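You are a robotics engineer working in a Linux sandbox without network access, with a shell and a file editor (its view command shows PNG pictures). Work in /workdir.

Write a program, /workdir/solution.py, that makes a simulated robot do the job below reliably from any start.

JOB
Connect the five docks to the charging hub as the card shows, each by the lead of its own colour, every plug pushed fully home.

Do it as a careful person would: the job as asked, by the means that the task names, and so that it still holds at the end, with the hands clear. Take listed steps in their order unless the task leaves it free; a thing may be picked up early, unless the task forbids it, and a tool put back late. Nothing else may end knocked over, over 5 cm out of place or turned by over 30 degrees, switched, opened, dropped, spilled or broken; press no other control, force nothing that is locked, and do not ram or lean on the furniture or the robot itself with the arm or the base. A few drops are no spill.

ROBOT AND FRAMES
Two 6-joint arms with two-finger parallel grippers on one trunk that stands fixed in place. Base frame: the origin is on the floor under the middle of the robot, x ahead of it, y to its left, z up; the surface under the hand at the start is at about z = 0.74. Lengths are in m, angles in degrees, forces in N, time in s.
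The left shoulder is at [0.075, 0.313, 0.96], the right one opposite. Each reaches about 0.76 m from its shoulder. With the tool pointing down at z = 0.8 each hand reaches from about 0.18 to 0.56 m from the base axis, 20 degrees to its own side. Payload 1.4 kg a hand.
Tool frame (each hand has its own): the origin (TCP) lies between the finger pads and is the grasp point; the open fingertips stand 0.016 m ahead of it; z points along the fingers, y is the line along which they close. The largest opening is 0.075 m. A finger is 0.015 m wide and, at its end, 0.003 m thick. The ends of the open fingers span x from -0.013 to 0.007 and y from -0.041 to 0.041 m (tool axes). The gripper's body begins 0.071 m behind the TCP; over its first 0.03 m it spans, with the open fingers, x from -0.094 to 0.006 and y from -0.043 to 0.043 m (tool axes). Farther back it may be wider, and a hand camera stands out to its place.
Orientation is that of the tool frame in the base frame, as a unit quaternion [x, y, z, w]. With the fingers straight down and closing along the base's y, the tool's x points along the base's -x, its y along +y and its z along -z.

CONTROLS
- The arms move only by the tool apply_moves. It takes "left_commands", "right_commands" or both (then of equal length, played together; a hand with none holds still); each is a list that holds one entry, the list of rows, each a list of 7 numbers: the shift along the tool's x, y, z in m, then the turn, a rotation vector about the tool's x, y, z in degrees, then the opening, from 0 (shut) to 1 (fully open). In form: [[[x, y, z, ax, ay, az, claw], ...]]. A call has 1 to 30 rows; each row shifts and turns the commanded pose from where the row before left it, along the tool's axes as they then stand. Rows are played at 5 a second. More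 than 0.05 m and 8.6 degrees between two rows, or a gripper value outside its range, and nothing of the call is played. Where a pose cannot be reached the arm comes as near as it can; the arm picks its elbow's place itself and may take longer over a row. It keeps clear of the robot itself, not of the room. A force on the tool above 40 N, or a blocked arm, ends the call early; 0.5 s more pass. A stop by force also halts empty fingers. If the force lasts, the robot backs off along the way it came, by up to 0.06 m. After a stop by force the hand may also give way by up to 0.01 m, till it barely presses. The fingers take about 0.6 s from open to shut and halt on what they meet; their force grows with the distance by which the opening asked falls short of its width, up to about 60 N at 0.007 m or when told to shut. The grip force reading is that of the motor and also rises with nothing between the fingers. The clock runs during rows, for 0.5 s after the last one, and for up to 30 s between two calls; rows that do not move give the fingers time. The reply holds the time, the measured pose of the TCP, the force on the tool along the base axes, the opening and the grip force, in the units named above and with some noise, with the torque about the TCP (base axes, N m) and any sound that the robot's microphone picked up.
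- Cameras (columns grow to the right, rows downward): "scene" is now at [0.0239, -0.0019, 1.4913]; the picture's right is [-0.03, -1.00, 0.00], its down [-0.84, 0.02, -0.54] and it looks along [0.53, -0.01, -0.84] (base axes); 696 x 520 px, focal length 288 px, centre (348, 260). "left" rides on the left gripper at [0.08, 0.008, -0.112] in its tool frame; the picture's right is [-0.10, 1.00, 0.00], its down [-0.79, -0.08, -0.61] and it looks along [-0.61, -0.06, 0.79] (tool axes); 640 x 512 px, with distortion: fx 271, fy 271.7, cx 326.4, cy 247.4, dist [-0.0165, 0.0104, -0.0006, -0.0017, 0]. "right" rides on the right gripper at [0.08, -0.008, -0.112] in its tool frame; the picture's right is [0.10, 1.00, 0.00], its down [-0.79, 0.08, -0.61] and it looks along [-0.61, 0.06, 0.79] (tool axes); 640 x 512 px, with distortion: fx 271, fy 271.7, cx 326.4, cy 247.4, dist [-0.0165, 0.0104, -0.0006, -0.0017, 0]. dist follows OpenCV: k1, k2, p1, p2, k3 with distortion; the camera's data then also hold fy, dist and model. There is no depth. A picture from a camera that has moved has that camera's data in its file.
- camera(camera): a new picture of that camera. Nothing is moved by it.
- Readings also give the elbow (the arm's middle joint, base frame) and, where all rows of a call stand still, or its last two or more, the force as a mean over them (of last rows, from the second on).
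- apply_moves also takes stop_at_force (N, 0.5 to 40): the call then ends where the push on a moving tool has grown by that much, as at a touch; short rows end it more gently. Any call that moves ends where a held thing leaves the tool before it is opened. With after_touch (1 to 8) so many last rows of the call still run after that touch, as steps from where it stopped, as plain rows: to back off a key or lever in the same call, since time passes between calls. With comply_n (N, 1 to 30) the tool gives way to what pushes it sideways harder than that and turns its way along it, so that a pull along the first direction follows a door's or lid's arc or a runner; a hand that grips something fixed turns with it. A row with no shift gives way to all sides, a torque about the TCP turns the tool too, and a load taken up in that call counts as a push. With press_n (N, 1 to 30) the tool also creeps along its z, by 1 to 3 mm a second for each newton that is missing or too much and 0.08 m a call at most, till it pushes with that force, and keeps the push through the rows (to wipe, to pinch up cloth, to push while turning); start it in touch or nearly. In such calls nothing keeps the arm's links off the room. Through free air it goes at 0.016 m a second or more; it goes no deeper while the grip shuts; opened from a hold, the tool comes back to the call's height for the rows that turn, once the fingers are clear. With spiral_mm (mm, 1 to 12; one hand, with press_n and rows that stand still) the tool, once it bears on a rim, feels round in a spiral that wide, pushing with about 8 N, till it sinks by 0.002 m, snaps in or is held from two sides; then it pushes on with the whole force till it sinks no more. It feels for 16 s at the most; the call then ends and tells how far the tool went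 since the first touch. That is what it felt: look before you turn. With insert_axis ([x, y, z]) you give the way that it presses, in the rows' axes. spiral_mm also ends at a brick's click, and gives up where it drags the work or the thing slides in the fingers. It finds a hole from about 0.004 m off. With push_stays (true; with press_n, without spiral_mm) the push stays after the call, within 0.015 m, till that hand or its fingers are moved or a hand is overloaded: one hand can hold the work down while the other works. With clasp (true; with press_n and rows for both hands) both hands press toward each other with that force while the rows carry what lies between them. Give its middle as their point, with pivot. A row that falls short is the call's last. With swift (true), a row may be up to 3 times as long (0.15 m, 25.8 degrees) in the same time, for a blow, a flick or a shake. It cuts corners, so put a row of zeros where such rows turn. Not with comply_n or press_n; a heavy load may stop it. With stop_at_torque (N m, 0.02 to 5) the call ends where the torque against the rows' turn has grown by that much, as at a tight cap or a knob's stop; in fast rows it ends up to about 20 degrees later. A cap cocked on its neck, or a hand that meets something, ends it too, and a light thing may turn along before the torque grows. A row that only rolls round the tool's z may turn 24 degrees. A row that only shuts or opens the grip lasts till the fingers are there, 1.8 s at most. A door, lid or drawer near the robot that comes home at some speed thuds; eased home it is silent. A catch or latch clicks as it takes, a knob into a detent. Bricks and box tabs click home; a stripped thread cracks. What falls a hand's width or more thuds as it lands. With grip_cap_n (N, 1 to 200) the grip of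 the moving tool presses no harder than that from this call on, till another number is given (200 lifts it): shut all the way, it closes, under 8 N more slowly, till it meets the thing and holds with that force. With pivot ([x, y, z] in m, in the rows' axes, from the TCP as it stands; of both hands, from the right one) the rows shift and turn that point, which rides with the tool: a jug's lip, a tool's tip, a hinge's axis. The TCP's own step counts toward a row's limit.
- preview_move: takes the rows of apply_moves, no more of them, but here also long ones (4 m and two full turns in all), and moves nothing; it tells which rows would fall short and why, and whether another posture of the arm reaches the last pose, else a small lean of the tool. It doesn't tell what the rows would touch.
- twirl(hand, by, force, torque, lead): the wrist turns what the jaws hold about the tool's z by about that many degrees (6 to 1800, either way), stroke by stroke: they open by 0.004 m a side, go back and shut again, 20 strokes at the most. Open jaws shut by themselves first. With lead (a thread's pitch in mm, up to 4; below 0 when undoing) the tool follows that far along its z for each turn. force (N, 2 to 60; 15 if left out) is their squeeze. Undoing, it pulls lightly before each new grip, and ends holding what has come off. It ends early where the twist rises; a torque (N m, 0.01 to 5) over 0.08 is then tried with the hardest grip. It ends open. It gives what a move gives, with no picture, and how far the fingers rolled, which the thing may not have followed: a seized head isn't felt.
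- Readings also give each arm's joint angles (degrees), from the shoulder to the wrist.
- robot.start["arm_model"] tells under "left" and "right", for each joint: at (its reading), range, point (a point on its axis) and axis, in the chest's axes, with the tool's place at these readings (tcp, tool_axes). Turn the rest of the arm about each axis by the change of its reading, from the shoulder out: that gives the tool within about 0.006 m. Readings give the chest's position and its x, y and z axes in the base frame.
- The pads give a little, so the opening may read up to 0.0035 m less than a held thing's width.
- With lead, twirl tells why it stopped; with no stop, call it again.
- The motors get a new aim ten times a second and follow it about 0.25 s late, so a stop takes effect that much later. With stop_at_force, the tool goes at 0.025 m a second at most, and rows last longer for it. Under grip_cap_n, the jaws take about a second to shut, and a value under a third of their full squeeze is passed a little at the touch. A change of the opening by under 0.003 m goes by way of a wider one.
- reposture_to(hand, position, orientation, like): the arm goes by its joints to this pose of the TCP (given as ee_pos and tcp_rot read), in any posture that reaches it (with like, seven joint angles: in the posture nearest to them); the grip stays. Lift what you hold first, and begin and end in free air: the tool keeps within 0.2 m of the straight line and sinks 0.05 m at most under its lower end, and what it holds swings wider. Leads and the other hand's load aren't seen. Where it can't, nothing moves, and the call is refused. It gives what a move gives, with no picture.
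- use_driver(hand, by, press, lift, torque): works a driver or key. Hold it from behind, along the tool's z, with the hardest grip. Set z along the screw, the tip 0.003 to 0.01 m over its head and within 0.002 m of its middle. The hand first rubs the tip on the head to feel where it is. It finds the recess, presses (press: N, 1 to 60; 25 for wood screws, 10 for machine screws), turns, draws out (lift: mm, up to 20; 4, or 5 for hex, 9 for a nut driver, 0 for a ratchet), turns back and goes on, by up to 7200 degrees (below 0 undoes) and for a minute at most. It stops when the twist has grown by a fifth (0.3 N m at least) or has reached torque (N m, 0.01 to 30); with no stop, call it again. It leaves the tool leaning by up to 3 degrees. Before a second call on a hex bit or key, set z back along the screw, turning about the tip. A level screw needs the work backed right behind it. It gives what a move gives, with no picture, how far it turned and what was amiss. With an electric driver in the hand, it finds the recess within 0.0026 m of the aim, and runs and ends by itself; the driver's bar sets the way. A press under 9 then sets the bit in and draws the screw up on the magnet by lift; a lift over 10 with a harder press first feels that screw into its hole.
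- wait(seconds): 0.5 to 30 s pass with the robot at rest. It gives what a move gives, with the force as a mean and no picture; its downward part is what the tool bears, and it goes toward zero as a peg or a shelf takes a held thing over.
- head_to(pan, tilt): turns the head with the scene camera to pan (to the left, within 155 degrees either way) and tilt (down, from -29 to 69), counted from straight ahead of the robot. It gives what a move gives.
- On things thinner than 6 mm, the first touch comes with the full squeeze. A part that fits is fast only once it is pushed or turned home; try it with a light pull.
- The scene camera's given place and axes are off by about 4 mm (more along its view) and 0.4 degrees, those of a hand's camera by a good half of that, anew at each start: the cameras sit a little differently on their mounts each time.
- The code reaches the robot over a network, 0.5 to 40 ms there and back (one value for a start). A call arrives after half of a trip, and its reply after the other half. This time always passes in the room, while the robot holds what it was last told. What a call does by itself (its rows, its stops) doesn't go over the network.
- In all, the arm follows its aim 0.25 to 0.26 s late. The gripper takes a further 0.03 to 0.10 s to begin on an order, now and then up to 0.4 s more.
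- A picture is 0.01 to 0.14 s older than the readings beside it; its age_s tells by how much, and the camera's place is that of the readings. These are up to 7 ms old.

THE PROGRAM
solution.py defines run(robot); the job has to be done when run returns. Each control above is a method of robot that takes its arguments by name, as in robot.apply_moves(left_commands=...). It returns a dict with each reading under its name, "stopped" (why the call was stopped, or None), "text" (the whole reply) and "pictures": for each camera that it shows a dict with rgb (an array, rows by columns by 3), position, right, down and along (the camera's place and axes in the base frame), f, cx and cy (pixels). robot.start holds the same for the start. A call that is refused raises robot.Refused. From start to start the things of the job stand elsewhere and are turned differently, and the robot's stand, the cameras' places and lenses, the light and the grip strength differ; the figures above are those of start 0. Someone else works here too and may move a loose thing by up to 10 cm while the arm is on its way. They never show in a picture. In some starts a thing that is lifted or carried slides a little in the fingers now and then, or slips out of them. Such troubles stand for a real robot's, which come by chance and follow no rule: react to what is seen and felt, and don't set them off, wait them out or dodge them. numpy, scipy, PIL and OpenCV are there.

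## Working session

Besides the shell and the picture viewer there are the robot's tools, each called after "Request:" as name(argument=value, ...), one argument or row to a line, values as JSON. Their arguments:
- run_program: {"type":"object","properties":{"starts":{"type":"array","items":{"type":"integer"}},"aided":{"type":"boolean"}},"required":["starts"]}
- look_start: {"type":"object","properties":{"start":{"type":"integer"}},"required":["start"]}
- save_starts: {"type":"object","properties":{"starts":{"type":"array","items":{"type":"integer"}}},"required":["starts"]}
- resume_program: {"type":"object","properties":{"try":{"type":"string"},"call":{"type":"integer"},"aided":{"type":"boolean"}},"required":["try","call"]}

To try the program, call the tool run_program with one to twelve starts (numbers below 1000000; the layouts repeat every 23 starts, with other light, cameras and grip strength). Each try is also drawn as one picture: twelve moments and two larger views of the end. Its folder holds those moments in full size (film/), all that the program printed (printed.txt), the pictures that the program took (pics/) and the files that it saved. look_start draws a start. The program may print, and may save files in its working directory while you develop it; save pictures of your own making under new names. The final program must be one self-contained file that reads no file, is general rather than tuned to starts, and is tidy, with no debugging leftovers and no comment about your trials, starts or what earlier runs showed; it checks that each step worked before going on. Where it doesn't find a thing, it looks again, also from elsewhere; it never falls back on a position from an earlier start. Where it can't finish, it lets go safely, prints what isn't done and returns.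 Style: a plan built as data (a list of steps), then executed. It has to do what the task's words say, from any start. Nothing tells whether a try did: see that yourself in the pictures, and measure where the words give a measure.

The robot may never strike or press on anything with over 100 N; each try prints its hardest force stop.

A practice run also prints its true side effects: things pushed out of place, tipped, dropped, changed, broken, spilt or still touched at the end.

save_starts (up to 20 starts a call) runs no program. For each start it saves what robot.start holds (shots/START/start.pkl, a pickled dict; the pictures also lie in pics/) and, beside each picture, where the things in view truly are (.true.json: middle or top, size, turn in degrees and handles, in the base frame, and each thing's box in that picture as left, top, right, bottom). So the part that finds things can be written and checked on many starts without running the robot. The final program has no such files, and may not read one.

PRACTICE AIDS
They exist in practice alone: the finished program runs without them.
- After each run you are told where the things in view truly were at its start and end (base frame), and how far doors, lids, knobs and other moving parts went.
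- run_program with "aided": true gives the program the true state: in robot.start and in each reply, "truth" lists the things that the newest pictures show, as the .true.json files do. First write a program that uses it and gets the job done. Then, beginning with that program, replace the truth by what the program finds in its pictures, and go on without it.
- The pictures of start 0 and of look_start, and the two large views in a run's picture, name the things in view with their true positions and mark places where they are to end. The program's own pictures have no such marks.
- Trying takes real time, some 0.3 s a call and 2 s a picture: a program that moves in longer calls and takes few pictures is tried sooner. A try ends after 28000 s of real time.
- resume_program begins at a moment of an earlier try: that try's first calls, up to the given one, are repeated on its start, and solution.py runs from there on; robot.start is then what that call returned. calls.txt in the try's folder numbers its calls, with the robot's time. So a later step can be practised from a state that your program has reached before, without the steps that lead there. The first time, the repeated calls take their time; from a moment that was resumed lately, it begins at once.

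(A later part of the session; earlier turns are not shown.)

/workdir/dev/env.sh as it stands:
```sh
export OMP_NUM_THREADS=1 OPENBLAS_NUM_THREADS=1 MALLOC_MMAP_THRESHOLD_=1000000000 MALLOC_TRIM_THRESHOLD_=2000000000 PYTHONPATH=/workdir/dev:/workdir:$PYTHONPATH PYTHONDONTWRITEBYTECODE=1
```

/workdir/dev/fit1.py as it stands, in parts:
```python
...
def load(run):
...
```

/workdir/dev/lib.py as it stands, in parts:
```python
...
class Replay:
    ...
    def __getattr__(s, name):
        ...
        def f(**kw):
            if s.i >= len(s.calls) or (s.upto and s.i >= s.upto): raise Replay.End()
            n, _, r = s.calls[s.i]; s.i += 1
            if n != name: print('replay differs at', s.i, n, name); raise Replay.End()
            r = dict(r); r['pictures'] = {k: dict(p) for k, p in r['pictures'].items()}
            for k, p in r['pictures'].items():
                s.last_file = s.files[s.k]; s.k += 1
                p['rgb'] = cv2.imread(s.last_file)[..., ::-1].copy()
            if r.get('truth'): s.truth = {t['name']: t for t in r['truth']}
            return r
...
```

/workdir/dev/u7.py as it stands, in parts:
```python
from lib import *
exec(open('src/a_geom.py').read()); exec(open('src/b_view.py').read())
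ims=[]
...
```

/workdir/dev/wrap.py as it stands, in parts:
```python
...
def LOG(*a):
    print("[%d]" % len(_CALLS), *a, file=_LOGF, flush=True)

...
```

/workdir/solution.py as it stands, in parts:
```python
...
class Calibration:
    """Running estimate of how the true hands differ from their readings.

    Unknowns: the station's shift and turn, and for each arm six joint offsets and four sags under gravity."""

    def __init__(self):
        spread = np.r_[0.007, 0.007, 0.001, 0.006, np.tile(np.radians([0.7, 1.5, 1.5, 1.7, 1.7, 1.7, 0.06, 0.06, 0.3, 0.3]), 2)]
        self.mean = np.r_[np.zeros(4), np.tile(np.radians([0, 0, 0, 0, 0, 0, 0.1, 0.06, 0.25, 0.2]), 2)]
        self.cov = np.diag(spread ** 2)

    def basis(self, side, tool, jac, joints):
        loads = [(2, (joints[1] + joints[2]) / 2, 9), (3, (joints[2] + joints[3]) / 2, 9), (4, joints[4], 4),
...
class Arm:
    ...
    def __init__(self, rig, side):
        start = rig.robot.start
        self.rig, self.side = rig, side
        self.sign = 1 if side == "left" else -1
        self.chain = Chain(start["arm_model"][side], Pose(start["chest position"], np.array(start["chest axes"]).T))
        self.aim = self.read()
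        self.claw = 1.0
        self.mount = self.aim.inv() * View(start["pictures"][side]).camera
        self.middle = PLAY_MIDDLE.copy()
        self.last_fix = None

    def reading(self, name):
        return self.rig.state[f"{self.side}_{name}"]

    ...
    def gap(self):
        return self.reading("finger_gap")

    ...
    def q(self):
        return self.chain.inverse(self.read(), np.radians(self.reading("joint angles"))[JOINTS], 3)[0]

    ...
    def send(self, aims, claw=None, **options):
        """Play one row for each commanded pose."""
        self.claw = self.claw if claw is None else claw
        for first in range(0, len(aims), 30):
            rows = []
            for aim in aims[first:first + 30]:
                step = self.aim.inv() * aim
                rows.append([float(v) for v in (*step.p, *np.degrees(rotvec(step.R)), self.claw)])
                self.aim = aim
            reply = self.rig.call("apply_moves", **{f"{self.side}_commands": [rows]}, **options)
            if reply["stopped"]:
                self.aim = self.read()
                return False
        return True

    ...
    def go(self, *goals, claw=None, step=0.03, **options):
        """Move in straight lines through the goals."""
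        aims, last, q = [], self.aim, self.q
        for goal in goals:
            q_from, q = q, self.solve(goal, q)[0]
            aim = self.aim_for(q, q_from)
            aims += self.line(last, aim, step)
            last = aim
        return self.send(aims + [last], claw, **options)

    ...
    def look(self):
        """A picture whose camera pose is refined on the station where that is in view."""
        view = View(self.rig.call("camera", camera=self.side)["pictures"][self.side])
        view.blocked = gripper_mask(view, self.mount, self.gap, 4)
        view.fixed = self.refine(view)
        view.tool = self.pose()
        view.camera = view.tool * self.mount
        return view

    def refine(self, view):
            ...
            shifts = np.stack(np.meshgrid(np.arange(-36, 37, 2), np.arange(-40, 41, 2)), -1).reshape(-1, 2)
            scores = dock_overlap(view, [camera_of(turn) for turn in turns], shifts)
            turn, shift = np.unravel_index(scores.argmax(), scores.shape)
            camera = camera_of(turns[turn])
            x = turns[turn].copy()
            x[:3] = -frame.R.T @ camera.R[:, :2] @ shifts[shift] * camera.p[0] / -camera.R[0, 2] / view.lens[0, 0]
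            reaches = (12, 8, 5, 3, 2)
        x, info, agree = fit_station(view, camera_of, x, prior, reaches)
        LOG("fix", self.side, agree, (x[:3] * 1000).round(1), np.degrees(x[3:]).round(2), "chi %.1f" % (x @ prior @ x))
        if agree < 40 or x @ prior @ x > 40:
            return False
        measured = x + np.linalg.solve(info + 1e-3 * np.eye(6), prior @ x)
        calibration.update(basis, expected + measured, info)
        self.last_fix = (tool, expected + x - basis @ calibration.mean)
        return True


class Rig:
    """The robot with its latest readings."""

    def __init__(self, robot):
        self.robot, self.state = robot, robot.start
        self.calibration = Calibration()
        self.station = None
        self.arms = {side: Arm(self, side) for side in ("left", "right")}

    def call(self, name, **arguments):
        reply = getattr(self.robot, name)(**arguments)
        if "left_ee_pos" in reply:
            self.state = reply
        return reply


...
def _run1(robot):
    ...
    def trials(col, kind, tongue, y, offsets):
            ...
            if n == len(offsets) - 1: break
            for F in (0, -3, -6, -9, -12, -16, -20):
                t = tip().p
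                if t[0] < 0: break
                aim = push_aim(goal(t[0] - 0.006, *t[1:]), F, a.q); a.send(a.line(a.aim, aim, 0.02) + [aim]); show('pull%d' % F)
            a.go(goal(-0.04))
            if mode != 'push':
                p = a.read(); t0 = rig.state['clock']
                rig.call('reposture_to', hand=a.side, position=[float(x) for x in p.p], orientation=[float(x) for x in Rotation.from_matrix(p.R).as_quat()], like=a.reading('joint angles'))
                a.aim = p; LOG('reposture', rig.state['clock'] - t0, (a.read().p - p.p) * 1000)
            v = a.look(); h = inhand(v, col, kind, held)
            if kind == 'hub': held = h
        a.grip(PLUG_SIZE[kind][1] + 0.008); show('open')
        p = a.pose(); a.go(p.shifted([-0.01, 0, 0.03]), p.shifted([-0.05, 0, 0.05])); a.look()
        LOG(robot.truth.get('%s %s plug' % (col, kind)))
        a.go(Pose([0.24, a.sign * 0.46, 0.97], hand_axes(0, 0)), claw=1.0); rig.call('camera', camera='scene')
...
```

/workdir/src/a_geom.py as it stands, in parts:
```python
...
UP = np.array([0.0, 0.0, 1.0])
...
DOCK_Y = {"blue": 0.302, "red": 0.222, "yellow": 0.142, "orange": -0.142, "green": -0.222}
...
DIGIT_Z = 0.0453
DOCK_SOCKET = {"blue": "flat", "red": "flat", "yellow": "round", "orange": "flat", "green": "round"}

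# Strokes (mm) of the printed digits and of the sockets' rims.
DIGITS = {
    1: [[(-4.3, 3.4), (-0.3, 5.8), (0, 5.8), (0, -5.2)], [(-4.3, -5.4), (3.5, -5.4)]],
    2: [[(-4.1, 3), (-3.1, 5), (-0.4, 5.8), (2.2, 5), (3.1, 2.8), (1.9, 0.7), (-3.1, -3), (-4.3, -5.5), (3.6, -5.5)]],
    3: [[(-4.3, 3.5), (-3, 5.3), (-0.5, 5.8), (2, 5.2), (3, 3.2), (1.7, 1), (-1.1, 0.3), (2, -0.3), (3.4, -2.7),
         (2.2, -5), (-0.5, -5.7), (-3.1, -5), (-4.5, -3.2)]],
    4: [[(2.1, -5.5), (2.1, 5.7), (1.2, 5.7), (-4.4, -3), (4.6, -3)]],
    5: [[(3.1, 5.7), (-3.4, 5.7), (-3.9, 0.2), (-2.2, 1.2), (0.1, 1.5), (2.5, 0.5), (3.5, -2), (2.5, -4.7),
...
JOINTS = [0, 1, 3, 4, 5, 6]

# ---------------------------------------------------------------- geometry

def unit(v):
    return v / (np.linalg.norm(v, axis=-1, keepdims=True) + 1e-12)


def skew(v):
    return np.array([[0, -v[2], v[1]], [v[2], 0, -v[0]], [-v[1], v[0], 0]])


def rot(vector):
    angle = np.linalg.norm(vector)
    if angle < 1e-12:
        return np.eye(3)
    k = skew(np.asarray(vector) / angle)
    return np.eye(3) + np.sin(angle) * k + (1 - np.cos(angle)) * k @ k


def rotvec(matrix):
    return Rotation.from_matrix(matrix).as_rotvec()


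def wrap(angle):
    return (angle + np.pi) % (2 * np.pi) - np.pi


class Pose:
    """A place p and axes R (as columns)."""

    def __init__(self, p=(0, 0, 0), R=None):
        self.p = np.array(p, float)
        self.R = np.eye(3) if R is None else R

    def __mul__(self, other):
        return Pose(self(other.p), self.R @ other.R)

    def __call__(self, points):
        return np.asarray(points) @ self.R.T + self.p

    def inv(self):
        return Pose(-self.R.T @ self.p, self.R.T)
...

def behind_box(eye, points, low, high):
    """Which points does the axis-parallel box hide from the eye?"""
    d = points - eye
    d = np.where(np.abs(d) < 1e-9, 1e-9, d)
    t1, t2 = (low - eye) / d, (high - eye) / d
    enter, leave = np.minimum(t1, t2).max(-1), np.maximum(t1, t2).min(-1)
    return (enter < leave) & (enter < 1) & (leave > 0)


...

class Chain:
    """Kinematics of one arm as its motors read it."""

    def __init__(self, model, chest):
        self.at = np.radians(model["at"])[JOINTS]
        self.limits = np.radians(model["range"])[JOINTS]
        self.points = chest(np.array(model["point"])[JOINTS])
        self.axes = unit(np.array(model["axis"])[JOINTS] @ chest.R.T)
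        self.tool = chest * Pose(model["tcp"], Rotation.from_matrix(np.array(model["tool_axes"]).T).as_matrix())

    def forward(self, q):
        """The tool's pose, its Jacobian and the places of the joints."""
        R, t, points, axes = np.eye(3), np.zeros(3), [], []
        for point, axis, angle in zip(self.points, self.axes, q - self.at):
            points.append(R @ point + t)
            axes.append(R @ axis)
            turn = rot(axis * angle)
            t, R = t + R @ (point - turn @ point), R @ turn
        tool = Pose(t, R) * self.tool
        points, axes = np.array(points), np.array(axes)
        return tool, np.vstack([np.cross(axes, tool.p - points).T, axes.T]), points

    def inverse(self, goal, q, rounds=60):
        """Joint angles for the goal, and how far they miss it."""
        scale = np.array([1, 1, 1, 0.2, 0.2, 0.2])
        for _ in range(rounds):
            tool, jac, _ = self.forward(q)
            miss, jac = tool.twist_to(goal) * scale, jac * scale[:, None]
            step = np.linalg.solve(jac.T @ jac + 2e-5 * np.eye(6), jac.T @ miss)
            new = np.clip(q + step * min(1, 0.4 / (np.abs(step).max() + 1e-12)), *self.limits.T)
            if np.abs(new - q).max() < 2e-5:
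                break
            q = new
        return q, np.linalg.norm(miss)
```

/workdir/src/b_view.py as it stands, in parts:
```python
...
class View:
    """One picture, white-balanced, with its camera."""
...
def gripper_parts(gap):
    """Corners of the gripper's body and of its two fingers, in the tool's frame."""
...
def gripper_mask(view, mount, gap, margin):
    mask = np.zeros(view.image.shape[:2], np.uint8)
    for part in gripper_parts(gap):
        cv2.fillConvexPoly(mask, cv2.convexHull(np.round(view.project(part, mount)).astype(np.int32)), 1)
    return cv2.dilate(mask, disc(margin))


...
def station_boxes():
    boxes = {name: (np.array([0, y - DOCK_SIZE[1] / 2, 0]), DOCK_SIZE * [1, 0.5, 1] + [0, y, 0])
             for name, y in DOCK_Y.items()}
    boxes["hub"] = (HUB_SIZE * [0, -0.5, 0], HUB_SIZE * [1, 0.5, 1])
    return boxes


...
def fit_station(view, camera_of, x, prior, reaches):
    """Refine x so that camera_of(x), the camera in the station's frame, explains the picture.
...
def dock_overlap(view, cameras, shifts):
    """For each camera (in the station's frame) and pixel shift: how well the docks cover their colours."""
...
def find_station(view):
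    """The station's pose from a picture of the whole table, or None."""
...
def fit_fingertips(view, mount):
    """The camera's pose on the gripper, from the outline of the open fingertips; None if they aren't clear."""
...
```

View /workdir/dev/v.png

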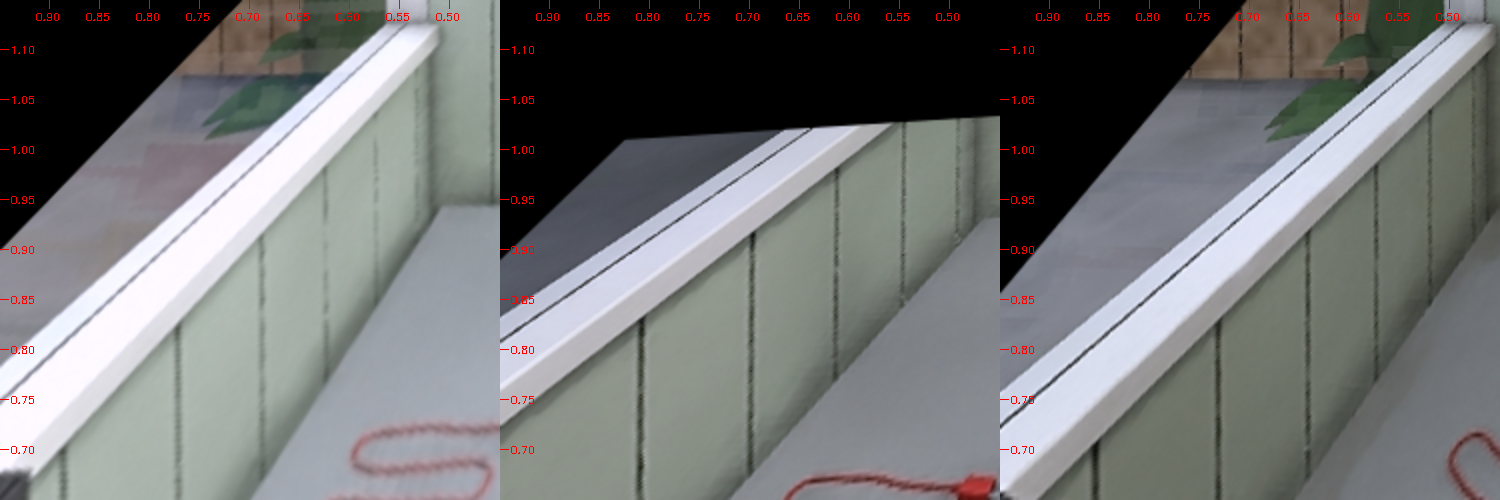

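```bash
cd /workdir; . dev/env.sh; mkdir -p old; cp -r src old/src1; python - <<'EOF'
s=open('src/a_geom.py').read()
head,rest=s.split('# ---------------------------------------------------------------- geometry')
head=head.replace('''DOCK_SOCKET = {"blue": "flat", "red": "flat", "yellow": "round", "orange": "flat", "green": "round"}
''','''DOCK_SOCKET = {"blue": "flat", "red": "flat", "yellow": "round", "orange": "flat", "green": "round"}
TABLE = (np.array([-0.2, -0.55]), np.array([0.5, 0.635]))
WALL_Y = 0.69

# Length, width and height of the plugs' bodies, and how far their metal tongues stand out.
PLUG_SIZE = {"hub": np.array([0.0274, 0.0176, 0.0116]), "dock": np.array([0.0274, 0.0136, 0.0116])}
PLUG_ROUNDING = 0.0015
TONGUE = {"wide": 0.0095, "flat": 0.0065, "round": 0.0105}
''')
mid=rest[rest.index('def behind_box'):rest.index('class Chain')]
new='''# ---------------------------------------------------------------- geometry

def unit(v):
    return v / (np.linalg.norm(v, axis=-1, keepdims=True) + 1e-12)


def apply(matrix, vectors):
    vectors = np.asarray(vectors, float)
    return vectors @ matrix.T if matrix.ndim == 2 else (matrix @ vectors[..., None])[..., 0]


def rot(vector):
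    """The matrix of a rotation vector, or of many."""
    vector = np.asarray(vector, float)
    return Rotation.from_rotvec(vector.reshape(-1, 3)).as_matrix().reshape(vector.shape + (3,))


def about(axis, angle):
    return rot(np.multiply.outer(angle, np.eye(3)[axis]))


def rotvec(matrix):
    return Rotation.from_matrix(matrix.reshape(-1, 3, 3)).as_rotvec().reshape(matrix.shape[:-1])


def wrap(angle):
    return (angle + np.pi) % (2 * np.pi) - np.pi


def combinations(*choices):
    """One flat array for each argument, together running through all combinations."""
    return [grid.ravel() for grid in np.meshgrid(*choices, indexing="ij")]


def vectors(x, y, z):
    return np.stack(np.broadcast_arrays(x, y, z), -1).astype(float)


class Pose:
    """A place p and axes R (as columns), or many of them."""

    def __init__(self, p=(0, 0, 0), R=None):
        self.p = np.array(p, float)
        self.R = np.eye(3) if R is None else R

    def __mul__(self, other):
        return Pose(self(other.p), self.R @ other.R)

    def __call__(self, points):
        return apply(self.R, points) + self.p

    def __getitem__(self, index):
        return Pose(self.p[index], self.R[index])

    def inv(self):
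        back = np.swapaxes(self.R, -1, -2)
        return Pose(-apply(back, self.p), back)

    def local(self, points):
        return apply(np.swapaxes(self.R, -1, -2), np.asarray(points) - self.p)

    def shifted(self, step):
        return Pose(self.p + step, self.R)

    def moved(self, twist):
        """Shifted by twist[:3] and turned about its own origin by twist[3:], along the outer axes."""
        return Pose(self.p + twist[..., :3], rot(twist[..., 3:]) @ self.R)

    def twist_to(self, other):
        turn = rotvec(other.R @ np.swapaxes(self.R, -1, -2))
        return np.concatenate(np.broadcast_arrays(other.p - self.p, turn), -1)

    @property
    def yaw(self):
        return np.arctan2(self.R[..., 1, 0], self.R[..., 0, 0])


def hand_axes(heading, tilt):
    """Tool axes with the fingers down, leaning by tilt so that they point toward the heading."""
    return about(2, heading) @ about(1, -tilt) @ np.diag([-1.0, 1.0, -1.0])


'''+mid+'''class Chain:
    """Kinematics of one arm in the robot's base frame, for one set of joint angles or many."""

    SCALE = np.array([1, 1, 1, 0.2, 0.2, 0.2])

    def __init__(self, model, chest):
        self.at = np.radians(model["at"])[JOINTS]
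        self.limits = np.radians(model["range"])[JOINTS]
        self.limits[2, 0] = np.radians(20)
        self.points = chest(np.array(model["point"])[JOINTS])
        self.axes = unit(np.array(model["axis"])[JOINTS] @ chest.R.T)
        self.tool = chest * Pose(model["tcp"], Rotation.from_matrix(np.array(model["tool_axes"]).T).as_matrix())

    def forward(self, q):
        """The tool's pose, its Jacobian and the places of the joints."""
        turns = rot((q - self.at)[..., None] * self.axes)
        link, points, axes = Pose(), [], []
        for i, (point, axis) in enumerate(zip(self.points, self.axes)):
            turn = turns[..., i, :, :]
            link = link * Pose(point - apply(turn, point), turn)
            points.append(link(point))
            axes.append(apply(link.R, axis))
        tool, points, axes = link * self.tool, np.stack(points, -2), np.stack(axes, -2)
        jac = np.concatenate([np.cross(axes, tool.p[..., None, :] - points), axes], -1)
        return tool, np.swapaxes(jac, -1, -2), points

    def inverse(self, goal, q, rounds=25):
        """Joint angles for the goal, found from q, and how far they miss it."""
        for _ in range(rounds):
            tool, jac, _ = self.forward(q)
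            miss, jac = tool.twist_to(goal) * self.SCALE, jac * self.SCALE[:, None]
            back = np.swapaxes(jac, -1, -2)
            step = np.linalg.solve(back @ jac + 2e-5 * np.eye(6), back @ miss[..., None])[..., 0]
            step *= np.minimum(1, 0.4 / (np.abs(step).max(-1, keepdims=True) + 1e-12))
            q, before = np.clip(q + step, *self.limits.T), q
            if np.abs(q - before).max() < 2e-5:
                break
        return q, np.linalg.norm(miss, axis=-1)

    def margin(self, q):
        """How far the joints are from their limits."""
        return np.minimum(q - self.limits[:, 0], self.limits[:, 1] - q).min(-1)
'''
open('src/a_geom.py','w').write(head+new)
EOF
cat > src/c_arm.py <<'EOF'


# ---------------------------------------------------------------- arms

# Friction leaves each joint this far (rad) behind its aim; it gives this way (N m / rad) to a load.
PLAY = np.radians([0.33, 1.15, 0.85, 0.85, 0.62, 0.55])
STIFFNESS = np.array([80.0, 80.0, 80.0, 10.0, 10.0, 10.0])
POSE_SCATTER = np.r_[[0.0009] * 3, [0.0045] * 3]
NEUTRAL = np.radians([0, 35, 90, 35, 90, 0])

# Spheres (x, y, z, radius) in the tool's frame that cover the gripper's body, its motor and the camera.
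HAND_SPHERES = np.array([(x, y, z, 0.012) for x in (-0.084, -0.044, -0.004) for y in (-0.033, 0, 0.033)
                         for z in (-0.078, -0.098)]
                        + [(-0.044, 0, -0.125, 0.04), (-0.044, 0, -0.166, 0.042), (0.04, 0, -0.13, 0.016),
                           (0.085, 0, -0.118, 0.028)])


def obstacles():
    """What the arms keep clear of, as boxes (low, high) with a padding."""
    found = [(low, high, 0) for low, high in station_boxes().values()]
    found += [((0.079, y, 0), (0.079, y, 0.24), 0.027) for y in DOCK_Y.values()]
    found += [((0.15, -0.24, 0), (0.6, 0.32, 0.32), 0), ((-1, WALL_Y, -1), (1, 1, 0.22), 0),
              ((-1, WALL_Y + 0.04, -1), (1, 1, 1), 0)]
    return [np.array(part, float) for part in zip(*found)]


def distance_to(points, low, high, padding):
    """From each point to the nearest of the boxes."""
    outside = np.maximum(low - points[..., None, :], points[..., None, :] - high)
    return (np.linalg.norm(np.maximum(outside, 0), axis=-1) + np.minimum(outside.max(-1), 0) - padding).min(-1)


class Calibration:
    """Running estimate of how the true hands differ from their readings.

    Unknowns: the shift and turn of the robot's base, and for each arm six joint offsets and four sags."""

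    def __init__(self, station):
        self.station = station
        spread = np.radians([0.7, 1.5, 1.5, 1.7, 1.7, 1.7, 0.06, 0.06, 0.3, 0.3])
        self.cov = np.diag(np.r_[0.007, 0.007, 0.001, 0.006, spread, spread] ** 2)
        self.mean = np.r_[np.zeros(4), np.tile(np.radians([0, 0, 0, 0, 0, 0, 0.1, 0.06, 0.25, 0.2]), 2)]

    @property
    def base(self):
        """The robot's base in the station's frame."""
        return Pose(self.mean[:3], about(2, self.mean[3])) * self.station.inv()

    def update(self, basis, twist, info):
        """Take in a twist from the expected pose to the seen one; info is the inverse of its covariance."""
        noise = np.linalg.inv(info + 1e-3 * np.eye(6)) + np.diag(POSE_SCATTER ** 2)
        gain = self.cov @ basis.T @ np.linalg.inv(basis @ self.cov @ basis.T + noise)
        self.mean = self.mean + gain @ twist
        self.cov = self.cov - gain @ basis @ self.cov
        self.cov = (self.cov + self.cov.T) / 2


class Arm:
    """One arm. Poses are true ones in the station's frame; q are true joint angles."""

    def __init__(self, rig, side):
        start = rig.robot.start
        self.rig, self.side = rig, side
        self.sign = 1 if side == "left" else -1
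        self.share = slice(4, 14) if side == "left" else slice(14, 24)
        self.chain = Chain(start["arm_model"][side], Pose(start["chest position"], np.array(start["chest axes"]).T))
        self.aim = self.read()
        self.opening = 0.075
        self.mount = self.aim.inv() * View(start["pictures"][side]).camera
        self.slack = np.radians([0.0, -0.1, -0.15, 0.1, 0.0, 0.0])
        self.last_fix = (Pose(), np.zeros(6))

    # Readings and what they mean

    def reading(self, name):
        return self.rig.state[f"{self.side}_{name}"]

    def read(self):
        return Pose(self.reading("ee_pos"), Rotation.from_quat(self.reading("tcp_rot")).as_matrix())

    @property
    def gap(self):
        return self.reading("finger_gap")

    @property
    def motors(self):
        return self.chain.inverse(self.read(), np.radians(self.reading("joint angles"))[JOINTS], 3)[0]

    @property
    def q(self):
        motors = self.motors
        return motors + self.bend(motors)

    def weight_torques(self, q):
        tool, jac, joints = self.chain.forward(q)
        j = np.moveaxis(joints, -2, 0)
        loads = [(2, (j[1] + j[2]) / 2, 9), (3, (j[2] + j[3]) / 2, 9), (4, j[4], 4), (5, j[5], 3.5),
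                 (6, tool([-0.04, 0, -0.09]), 7)]
        axes = np.swapaxes(jac[..., 3:, :], -1, -2)
        return sum((np.cross(place[..., None, :] - joints, -weight * UP) * axes).sum(-1) * (np.arange(6) < count)
                   for count, place, weight in loads)

    def bend(self, q):
        """By how much the true joint angles exceed the motors' ones."""
        own = self.rig.calibration.mean[self.share]
        return own[:6] + self.weight_torques(q) * np.r_[0, own[6:], 0]

    def remainder(self, tool):
        """What the last picture showed beyond the calibration; it holds near where it was taken."""
        pose, twist = self.last_fix
        apart = pose.twist_to(tool) * Chain.SCALE
        return twist * np.exp(-(apart ** 2).sum(-1, keepdims=True) / 0.08 ** 2)

    def pose(self, q=None):
        tool = self.rig.calibration.base * self.chain.forward(self.q if q is None else q)[0]
        return tool.moved(self.remainder(tool))

    def solve(self, goal, q=NEUTRAL):
        """Joint angles that put the tool at the goal, and how far they miss it."""
        return self.chain.inverse(self.rig.calibration.base.inv() * goal.moved(-self.remainder(goal)), q)

    def clearance(self, q, gap):
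        """How far the fingers, and how far the rest of the arm, keep from the station and the room."""
        base, room = self.rig.calibration.base, obstacles()
        tool, _, joints = self.chain.forward(np.atleast_2d(q))
        tool, j = base * tool, base(np.moveaxis(joints, -2, 0))
        links = np.array([j[2] + share * (j[3] - j[2]) for share in (0.2, 0.4, 0.6, 0.8, 1)] + [j[4]])
        centres = np.vstack([tool(HAND_SPHERES[:, None, :3]), links])
        radii = np.r_[HAND_SPHERES[:, 3], np.full(len(links), 0.045)][:, None]
        body = (np.minimum(distance_to(centres, *room), centres[..., 2]) - radii).min(0)
        corners = np.vstack(gripper_parts(gap)[1:])
        edges = np.vstack([corners] + [corners[[2, 3, 11, 12]] * (1 - t) + corners[[8, 6, 17, 15]] * t for t in (0.2, 0.4, 0.7)])
        return distance_to(tool(edges[:, None]), *room).min(0), body

    # Moving

    def send(self, motors, opening=None):
        """Command these motor angles one after the other. False if the robot cut the move short."""
        self.opening = self.opening if opening is None else float(np.clip(opening, 0, 0.075))
        aims, last = [], self.aim
        for q in motors:
            aim = self.chain.forward(q)[0]
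            twist = last.twist_to(aim)
            count = int(np.ceil(max(np.linalg.norm(twist[:3]) / 0.045, np.linalg.norm(twist[3:]) / 0.145, 1e-6)))
            aims += [last.moved(twist * (i + 1) / count) for i in range(count)]
            last = aim
        for first in range(0, len(aims), 30):
            rows = []
            for aim in aims[first:first + 30]:
                step = self.aim.inv() * aim
                rows.append([float(v) for v in (*step.p, *np.degrees(rotvec(step.R)), self.opening / 0.075)])
                self.aim = aim
            reply = self.rig.call("apply_moves", **{f"{self.side}_commands": [rows]})
            if reply["stopped"] or "out of reach" in reply["text"]:
                self.reset_aim()
                return False
        return True

    def reset_aim(self):
        """Make the commanded pose the present one, so that it is known again."""
        self.aim = self.read()
        try:
            self.rig.call("reposture_to", hand=self.side, position=self.reading("ee_pos"),
                          orientation=self.reading("tcp_rot"), like=self.reading("joint angles"))
        except self.rig.robot.Refused:
            pass

    def follow(self, path, opening=None, load=0.0, rest=1):
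        """Move along joint angles, leading each joint by its play and by the joint torques in load."""
        path = np.vstack([self.q, path])
        ways, way = [], np.zeros(6)
        for step in np.diff(path, axis=0):
            way = np.clip(way + step / 0.003, -1, 1)
            ways.append(way)
        motors = path[1:] - self.bend(path[1:])
        aims = motors + self.slack + PLAY * np.array(ways) + load / STIFFNESS
        if not self.send(list(aims) + [aims[-1]] * rest, opening):
            return False
        if rest and not np.any(load):
            short = motors[-1] - self.motors
            telling = (np.abs(path[-1] - path[max(0, len(path) - 4)]) > 0.015) & (np.abs(short) < 0.012)
            self.slack = np.clip(self.slack + 0.4 * short * telling, -0.012, 0.012)
        return True

    def line(self, q, goal, step):
        """Joint angles along a straight line from q to the goal, slowing down at its end."""
        start, end = self.pose(q), self.solve(goal, q)[0]
        length = np.linalg.norm(goal.p - start.p)
        count = int(np.ceil(max(length / step, np.abs(end - q).max() / 0.13, 1e-6)))
        shares = np.r_[np.arange(1, count), count - 0.3, count][:, None] / count
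        seeds = q + shares * (end - q)
        return self.solve(Pose(start.p + shares * (goal.p - start.p), self.pose(seeds).R), seeds)[0]

    def lines(self, goals, step):
        path = [self.q]
        for goal in goals:
            path += list(self.line(path[-1], goal, step))
        return np.array(path[1:])

    def go(self, *goals, opening=None, step=0.02):
        """Move in straight lines through the goals."""
        return self.follow(self.lines(goals, step), opening)

    def travel(self, goal, opening=None, step=0.04, before=()):
        """Move to the goal by a way that keeps clear, after the poses in before."""
        start = before[-1] if before else self.pose()
        height = max(start.p[2], goal.p[2])
        best = (-np.inf, None)
        for x in (None, -0.09, -0.13):
            vias = [] if x is None else [Pose([min(x, end.p[0]), end.p[1], height], end.R) for end in (start, goal)]
            vias = [via for via, end in zip(vias, (start, goal)) if np.linalg.norm(via.p - end.p) > 0.01]
            path = self.lines([*before, *vias, goal], step)
            fingers, body = self.clearance(path, max(self.opening, opening or 0))
            room = np.minimum(fingers + 0.008, body)
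            room = (room - min(room[0], room[-1], 0.025)).min()
            best = max(best, (room, path), key=lambda option: option[0])
            if room > -0.004:
                break
        return self.follow(best[1], opening)

    def grip(self, opening, rows=3):
        """Set the fingers' opening with the arm at ease."""
        return self.send([self.motors + self.slack] * rows, opening)

    # Looking

    def look(self):
        """A picture whose camera pose is refined on the station where that is in view."""
        view = View(self.rig.call("camera", camera=self.side)["pictures"][self.side])
        view.blocked = gripper_mask(view, self.mount, self.gap, 4)
        view.fixed = self.refine(view)
        view.tool = self.pose()
        view.camera = view.tool * self.mount
        return view

    def refine(self, view):
        calibration, q = self.rig.calibration, self.q
        tool, jac, _ = self.chain.forward(q)
        tool, jac = calibration.base * tool, np.kron(np.eye(2), calibration.base.R) @ jac
        basis = np.zeros((6, len(calibration.mean)))
        basis[:3, :3], basis[:, 3] = np.eye(3), np.r_[np.cross(UP, tool.p), UP]
        basis[:, self.share] = np.c_[jac, (jac * self.weight_torques(q))[:, 1:5]]
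        cov = basis @ calibration.cov @ basis.T + np.diag((1.5 * POSE_SCATTER) ** 2)
        prior = np.linalg.inv(cov)

        def camera_of(x):
            return tool.moved(x) * self.mount

        x, reaches = np.zeros(6), (8, 5, 3, 2)
        if np.sqrt(np.diag(cov)[:3].max()) > 0.005:
            turns = [np.radians([0, 0, 0, a, b, c]) for a in range(-6, 7, 2) for b in (-4, 0, 4) for c in (-4, 0, 4)]
            shifts = np.stack(combinations(np.arange(-36, 37, 2), np.arange(-40, 41, 2)), -1)
            scores = dock_overlap(view, [camera_of(turn) for turn in turns], shifts)
            turn, shift = np.unravel_index(scores.argmax(), scores.shape)
            camera = camera_of(turns[turn])
            x = turns[turn].copy()
            x[:3] = camera.R[:, :2] @ shifts[shift] * camera.p[0] / camera.R[0, 2] / view.lens[0, 0]
            reaches = (12, 8, 5, 3, 2)
        x, info, agree = fit_station(view, camera_of, x, prior, reaches)
        LOG("fix", self.side, agree, (x[:3] * 1000).round(1), np.degrees(x[3:]).round(2), "chi %.1f" % (x @ prior @ x))
        if agree < 40 or x @ prior @ x > 40:
            return False
        calibration.update(basis, x + np.linalg.solve(info + 1e-3 * np.eye(6), prior @ x), info)
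        now = calibration.base * self.chain.forward(self.q)[0]
        self.last_fix = (now, now.twist_to(tool.moved(x)))
        return True


class Rig:
    """The robot with its latest readings."""

    def __init__(self, robot):
        self.robot, self.state, self.heard = robot, robot.start, ""
        self.calibration = None
        self.arms = {side: Arm(self, side) for side in ("left", "right")}

    def call(self, name, **arguments):
        reply = getattr(self.robot, name)(**arguments)
        if "left_ee_pos" in reply:
            self.state = reply
        self.heard += " ".join(line for line in reply["text"].splitlines() if line.startswith("heard"))
        return reply
EOF
cat > dev/exp4.py <<'EOF'

rad = np.radians
def park(a):
    goal = Pose([0.24, a.sign * 0.42, 1.0], hand_axes(0, 0))
    q0 = a.motors; q1 = a.chain.inverse(goal, NEUTRAL)[0]
    n = int(np.abs(q1 - q0).max() / 0.12) + 1
    a.send([q0 + (q1 - q0) * (i + 1) / n for i in range(n)] + [q1], 0.075)

def run(robot):
    rig = Rig(robot); L, R = rig.arms['left'], rig.arms['right']
    for a in (L, R): park(a)
    rig.call('head_to', pan=0, tilt=58)
    S = find_station(View(rig.call('camera', camera='scene')['pictures']['scene']))
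    LOG('station', S.p, S.yaw)
    rig.calibration = Calibration(S)
    for a in (L, R):
        mid = 0.08 if a is L else -0.04
        a.travel(Pose([-0.12, mid, 0.05], hand_axes(0, rad(20))))
        v = View(rig.call('camera', camera=a.side)['pictures'][a.side]); m = fit_fingertips(v, a.mount)
        LOG('mount', None if m is None else (m.p - a.mount.p) * 1000)
        if m is not None: a.mount = m
        a.look()
        y = 0.3 if a is L else -0.27
        a.travel(Pose([-0.11, y, 0.17], hand_axes(0, 0)), opening=0.0); a.look()
        y = 0.47 if a is L else -0.40
        a.travel(Pose([0.07, y, 0.18], hand_axes(0, rad(15)))); a.look()
        a.travel(Pose([-0.12, y, 0.2], hand_axes(0, rad(0))))
        park(a)
EOF
cat >> dev/wrap.py <<'EOF'

_VIEWS = open("views.pkl", "wb")
_look = Arm.look
def _look2(self):
    v = _look(self)
    _pickle.dump(dict(call=len(_CALLS), n=sum(c == "camera" for c in _CALLS), side=self.side, camera=(v.camera.p, v.camera.R), tool=(v.tool.p, v.tool.R), mount=(self.mount.p, self.mount.R), gap=self.gap, fixed=v.fixed), _VIEWS); _VIEWS.flush()
    return v
Arm.look = _look2
EOF
cat src/a_geom.py src/b_view.py src/c_arm.py dev/exp4.py dev/wrap.py > solution.py
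cat > dev/fake.py <<'EOF'
# crude offline stand-in for the robot: perfect motion, start pictures only
from lib import *
class Fake:
    class Refused(Exception): pass
    def __init__(s,n,G):
        s.G=G; s.start=pickle.load(open(f'shots/{n}/start.pkl','rb')); s.state=dict(s.start); s.rows=0
        s.ch={k:G['Chain'](s.start['arm_model'][k],G['Pose'](s.start['chest position'],np.array(s.start['chest axes']).T)) for k in('left','right')}
    def apply_moves(s,**kw):
        G=s.G; st=s.state=dict(s.state); st['stopped']=None; st['text']=''
        for k in('left','right'):
            if k+'_commands' not in kw: continue
            P=G['Pose'](st[k+'_ee_pos'],G['Rotation'].from_quat(st[k+'_tcp_rot']).as_matrix()); q=np.radians(st[k+'_joint angles'])[G['JOINTS']]
            for r in kw[k+'_commands'][0]:
                assert np.linalg.norm(r[:3])<=0.05 and np.linalg.norm(r[3:6])<=8.6
                P=P*G['Pose'](r[:3],G['rot'](np.radians(r[3:6]))); q,m=s.ch[k].inverse(P,q); s.rows+=1
                if m>0.002: print('short',m)
            st[k+'_ee_pos']=list(P.p); st[k+'_tcp_rot']=list(G['Rotation'].from_matrix(P.R).as_quat()); a=np.zeros(7); a[G['JOINTS']]=np.degrees(q); st[k+'_joint angles']=list(a); st[k+'_finger_gap']=r[6]*0.075
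            print(k,len(kw[k+'_commands'][0]),P.p,a.round(0))
        return st
    def head_to(s,**kw): return dict(s.state,text='',stopped=None)
    def camera(s,camera): return dict(pictures=s.start['pictures'],text='',stopped=None)
if __name__=='__main__':
    import sys,time
    G={}; exec(open('solution.py').read().split('import pickle as _pickle')[0],G); G['LOG']=print
    t=time.time(); G['run'](Fake(int(sys.argv[1]),G)); print(time.time()-t)
EOF
python dev/fake.py 18
```

```text
left 3 [0.24 0.42 1.  ] [-28.  -4.   0. 104.  80.  90. -28.]
right 3 [ 0.24 -0.42  1.  ] [-28.  -4.   0. 104.  80.  90. -28.]
station [ 0.4807 -0.1645  0.74  ] -0.0023238755766208058
left 16 [ 0.3662 -0.0934  0.7967] [ 54.  52.   0.  72.  42. 107.  52.]
mount [-0.2022  0.9319  0.6241]
fix left 0 [-20.5  39.8 -30.4] [4. 0. 4.] chi 25.5
left 9 [0.3752 0.1349 0.9278] [24. 26.  0. 85. 67. 89. 24.]
fix left 0 [-42.3 -26.8 -29. ] [6. 4. 0.] chi 50.6
left 9 [0.5531 0.3094 0.9263] [-1. 50.  0. 45. 70. 90. -1.]
fix left 0 [-3.8  7.5 -4.8] [ 6. -4.  4.] chi 33.4
left 9 [0.3566 0.3024 0.9487] [-1. 15.  0. 95. 70. 89. -1.]
left 7 [0.24 0.42 1.  ] [-28.  -4.   0. 104.  80.  90. -28.]
right 12 [ 0.3661 -0.202   0.7901] [ 19.  18.   0. 131.  11.  97.  18.]
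mount [ 2.7438  0.3199 -0.4755]
fix right 14 [  3.4 -12.9  -8.7] [-1.09  1.19 -3.68] chi 6.4
right 10 [ 0.3719 -0.4366  0.9137] [-21.  25.   0.  89.  66.  89. -21.]
fix right 22 [-29.9  12.  -13.9] [2.82 5.79 2.88] chi 9.6
short 0.003528962718747406
short 0.003532682547623678
short 0.003529751342882803
short 0.003582969603640478
short 0.0036402812352064463
short 0.0036613431488705457
short 0.003679280120784382
short 0.0036808218182804494
right 17 [ 0.3751 -0.4715  0.6342] [-29. 103.   0.  20.  88.  83. -28.]
fix right 0 [48.6 57.6 48.7] [ 6. -4.  4.] chi 93.5
right 11 [ 0.3584 -0.569   0.9606] [-38.  36.   0.  62.  80.  91. -38.]
right 8 [ 0.24 -0.42  1.  ] [-28.  -4.   0. 104.  80.  90. -28.]
6.761231184005737
```

```bash
cd /workdir; . dev/env.sh; python - <<'EOF'
s=open('src/a_geom.py').read()
old=s[s.index("            back = np.swapaxes(jac, -1, -2)\n            step ="):s.index("            step *= np.minimum")]
new='''            free = np.ones(jac.shape[:-2] + (6,))
            for _ in range(2):
                back = np.swapaxes(jac, -1, -2) * free[..., None]
                step = np.linalg.solve(back @ np.swapaxes(back, -1, -2) + 1e-4 * np.eye(6), back @ miss[..., None])[..., 0]
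                free = ~((q <= self.limits[:, 0]) & (step < 0) | (q >= self.limits[:, 1]) & (step > 0))
'''
s=s.replace(old,new); open('src/a_geom.py','w').write(s)
s=open('src/c_arm.py').read()
s=s.replace('''        start, end = self.pose(q), self.solve(goal, q)[0]
''','''        start, (end, miss) = self.pose(q), self.solve(goal, q)
        if miss > 0.002:
            end, miss = self.solve(goal)
        if miss > 0.002:
            raise Setback(f"the {self.side} arm does not reach {goal.p.round(2)}")
''')
s=s.replace('''class Calibration:''','''class Setback(Exception):
    """A step that did not work."""


class Calibration:''')
open('src/c_arm.py','w').write(s)
s=open('dev/exp4.py').read()
s=s.replace("a.travel(Pose([0.07, y, 0.18], hand_axes(0, rad(15))))","a.travel(Pose([0.04, y, 0.16], hand_axes(0, rad(22))))")
open('dev/exp4.py','w').write(s)
EOF
cat src/a_geom.py src/b_view.py src/c_arm.py dev/exp4.py dev/wrap.py > solution.py; python dev/fake.py 18 | grep -v fix;  python dev/fake.py 20 | grep -v fix
```

```text
left 3 [0.24 0.42 1.  ] [-28.  -4.   0. 104.  80.  90. -28.]
right 3 [ 0.24 -0.42  1.  ] [-28.  -4.   0. 104.  80.  90. -28.]
station [ 0.4807 -0.1645  0.74  ] -0.0023238755766208058
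left 16 [ 0.3662 -0.0934  0.7967] [ 54.  52.   0.  72.  42. 107.  52.]
mount [-0.2022  0.9319  0.6241]
left 9 [0.3752 0.1349 0.9278] [24. 26.  0. 85. 67. 89. 24.]
left 8 [0.532  0.3094 0.9072] [-1. 33.  0. 79. 44. 90. -2.]
left 7 [0.3566 0.3027 0.9487] [-1. 15.  0. 95. 70. 90. -1.]
left 6 [0.24 0.42 1.  ] [-28.  -4.   0. 104.  80.  90. -28.]
right 12 [ 0.3661 -0.202   0.7901] [ 19.  18.   0. 131.  11.  97.  18.]
mount [ 2.7438  0.3199 -0.4755]
right 10 [ 0.3719 -0.4366  0.9137] [-21.  25.   0.  89.  66.  89. -21.]
right 9 [ 0.5204 -0.5673  0.9072] [-31.  55.   0.  40.  65.  78. -30.]
right 7 [ 0.3533 -0.565   0.9539] [-38.  36.   0.  64.  80.  91. -38.]
right 7 [ 0.24 -0.42  1.  ] [-28.  -4.   0. 104.  80.  90. -28.]
5.604995965957642
left 4 [0.24 0.42 1.  ] [-28.  -4.   0. 104.  80.  90. -28.]
right 3 [ 0.24 -0.42  1.  ] [-28.  -4.   0. 104.  80.  90. -28.]
station [0.4742 0.0353 0.74  ] -0.005543616479470867
left 12 [0.3644 0.1089 0.7937] [ 34.  24.   0. 121.  16. 101.  32.]
mount [-0.6813 -2.3094 -0.1972]
left 9 [0.3684 0.3368 0.9135] [-6. 19.  0. 97. 64. 89. -7.]
left 8 [0.5256 0.5097 0.9081] [-26.  44.   0.  60.  53.  80. -25.]
left 7 [0.3513 0.5057 0.9516] [-31.  26.   0.  78.  74.  90. -32.]
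left 6 [0.24 0.42 1.  ] [-28.  -4.   0. 104.  80.  90. -28.]
right 14 [0.3617 0.0054 0.795 ] [ 47.  37.   0.  99.  28. 105.  46.]
mount [ 1.1536 -2.0432 -2.2925]
right 9 [ 0.3669 -0.2339  0.9255] [10. 17.  0. 97. 64. 89. 10.]
right 8 [ 0.5222 -0.3668  0.9071] [-9. 32.  0. 81. 43. 86. -8.]
right 7 [ 0.3465 -0.3655  0.9486] [-11.  14.   0.  96.  69.  90. -11.]
right 5 [ 0.24 -0.42  1.  ] [-28.  -4.   0. 104.  80.  90. -28.]
4.198645114898682
```

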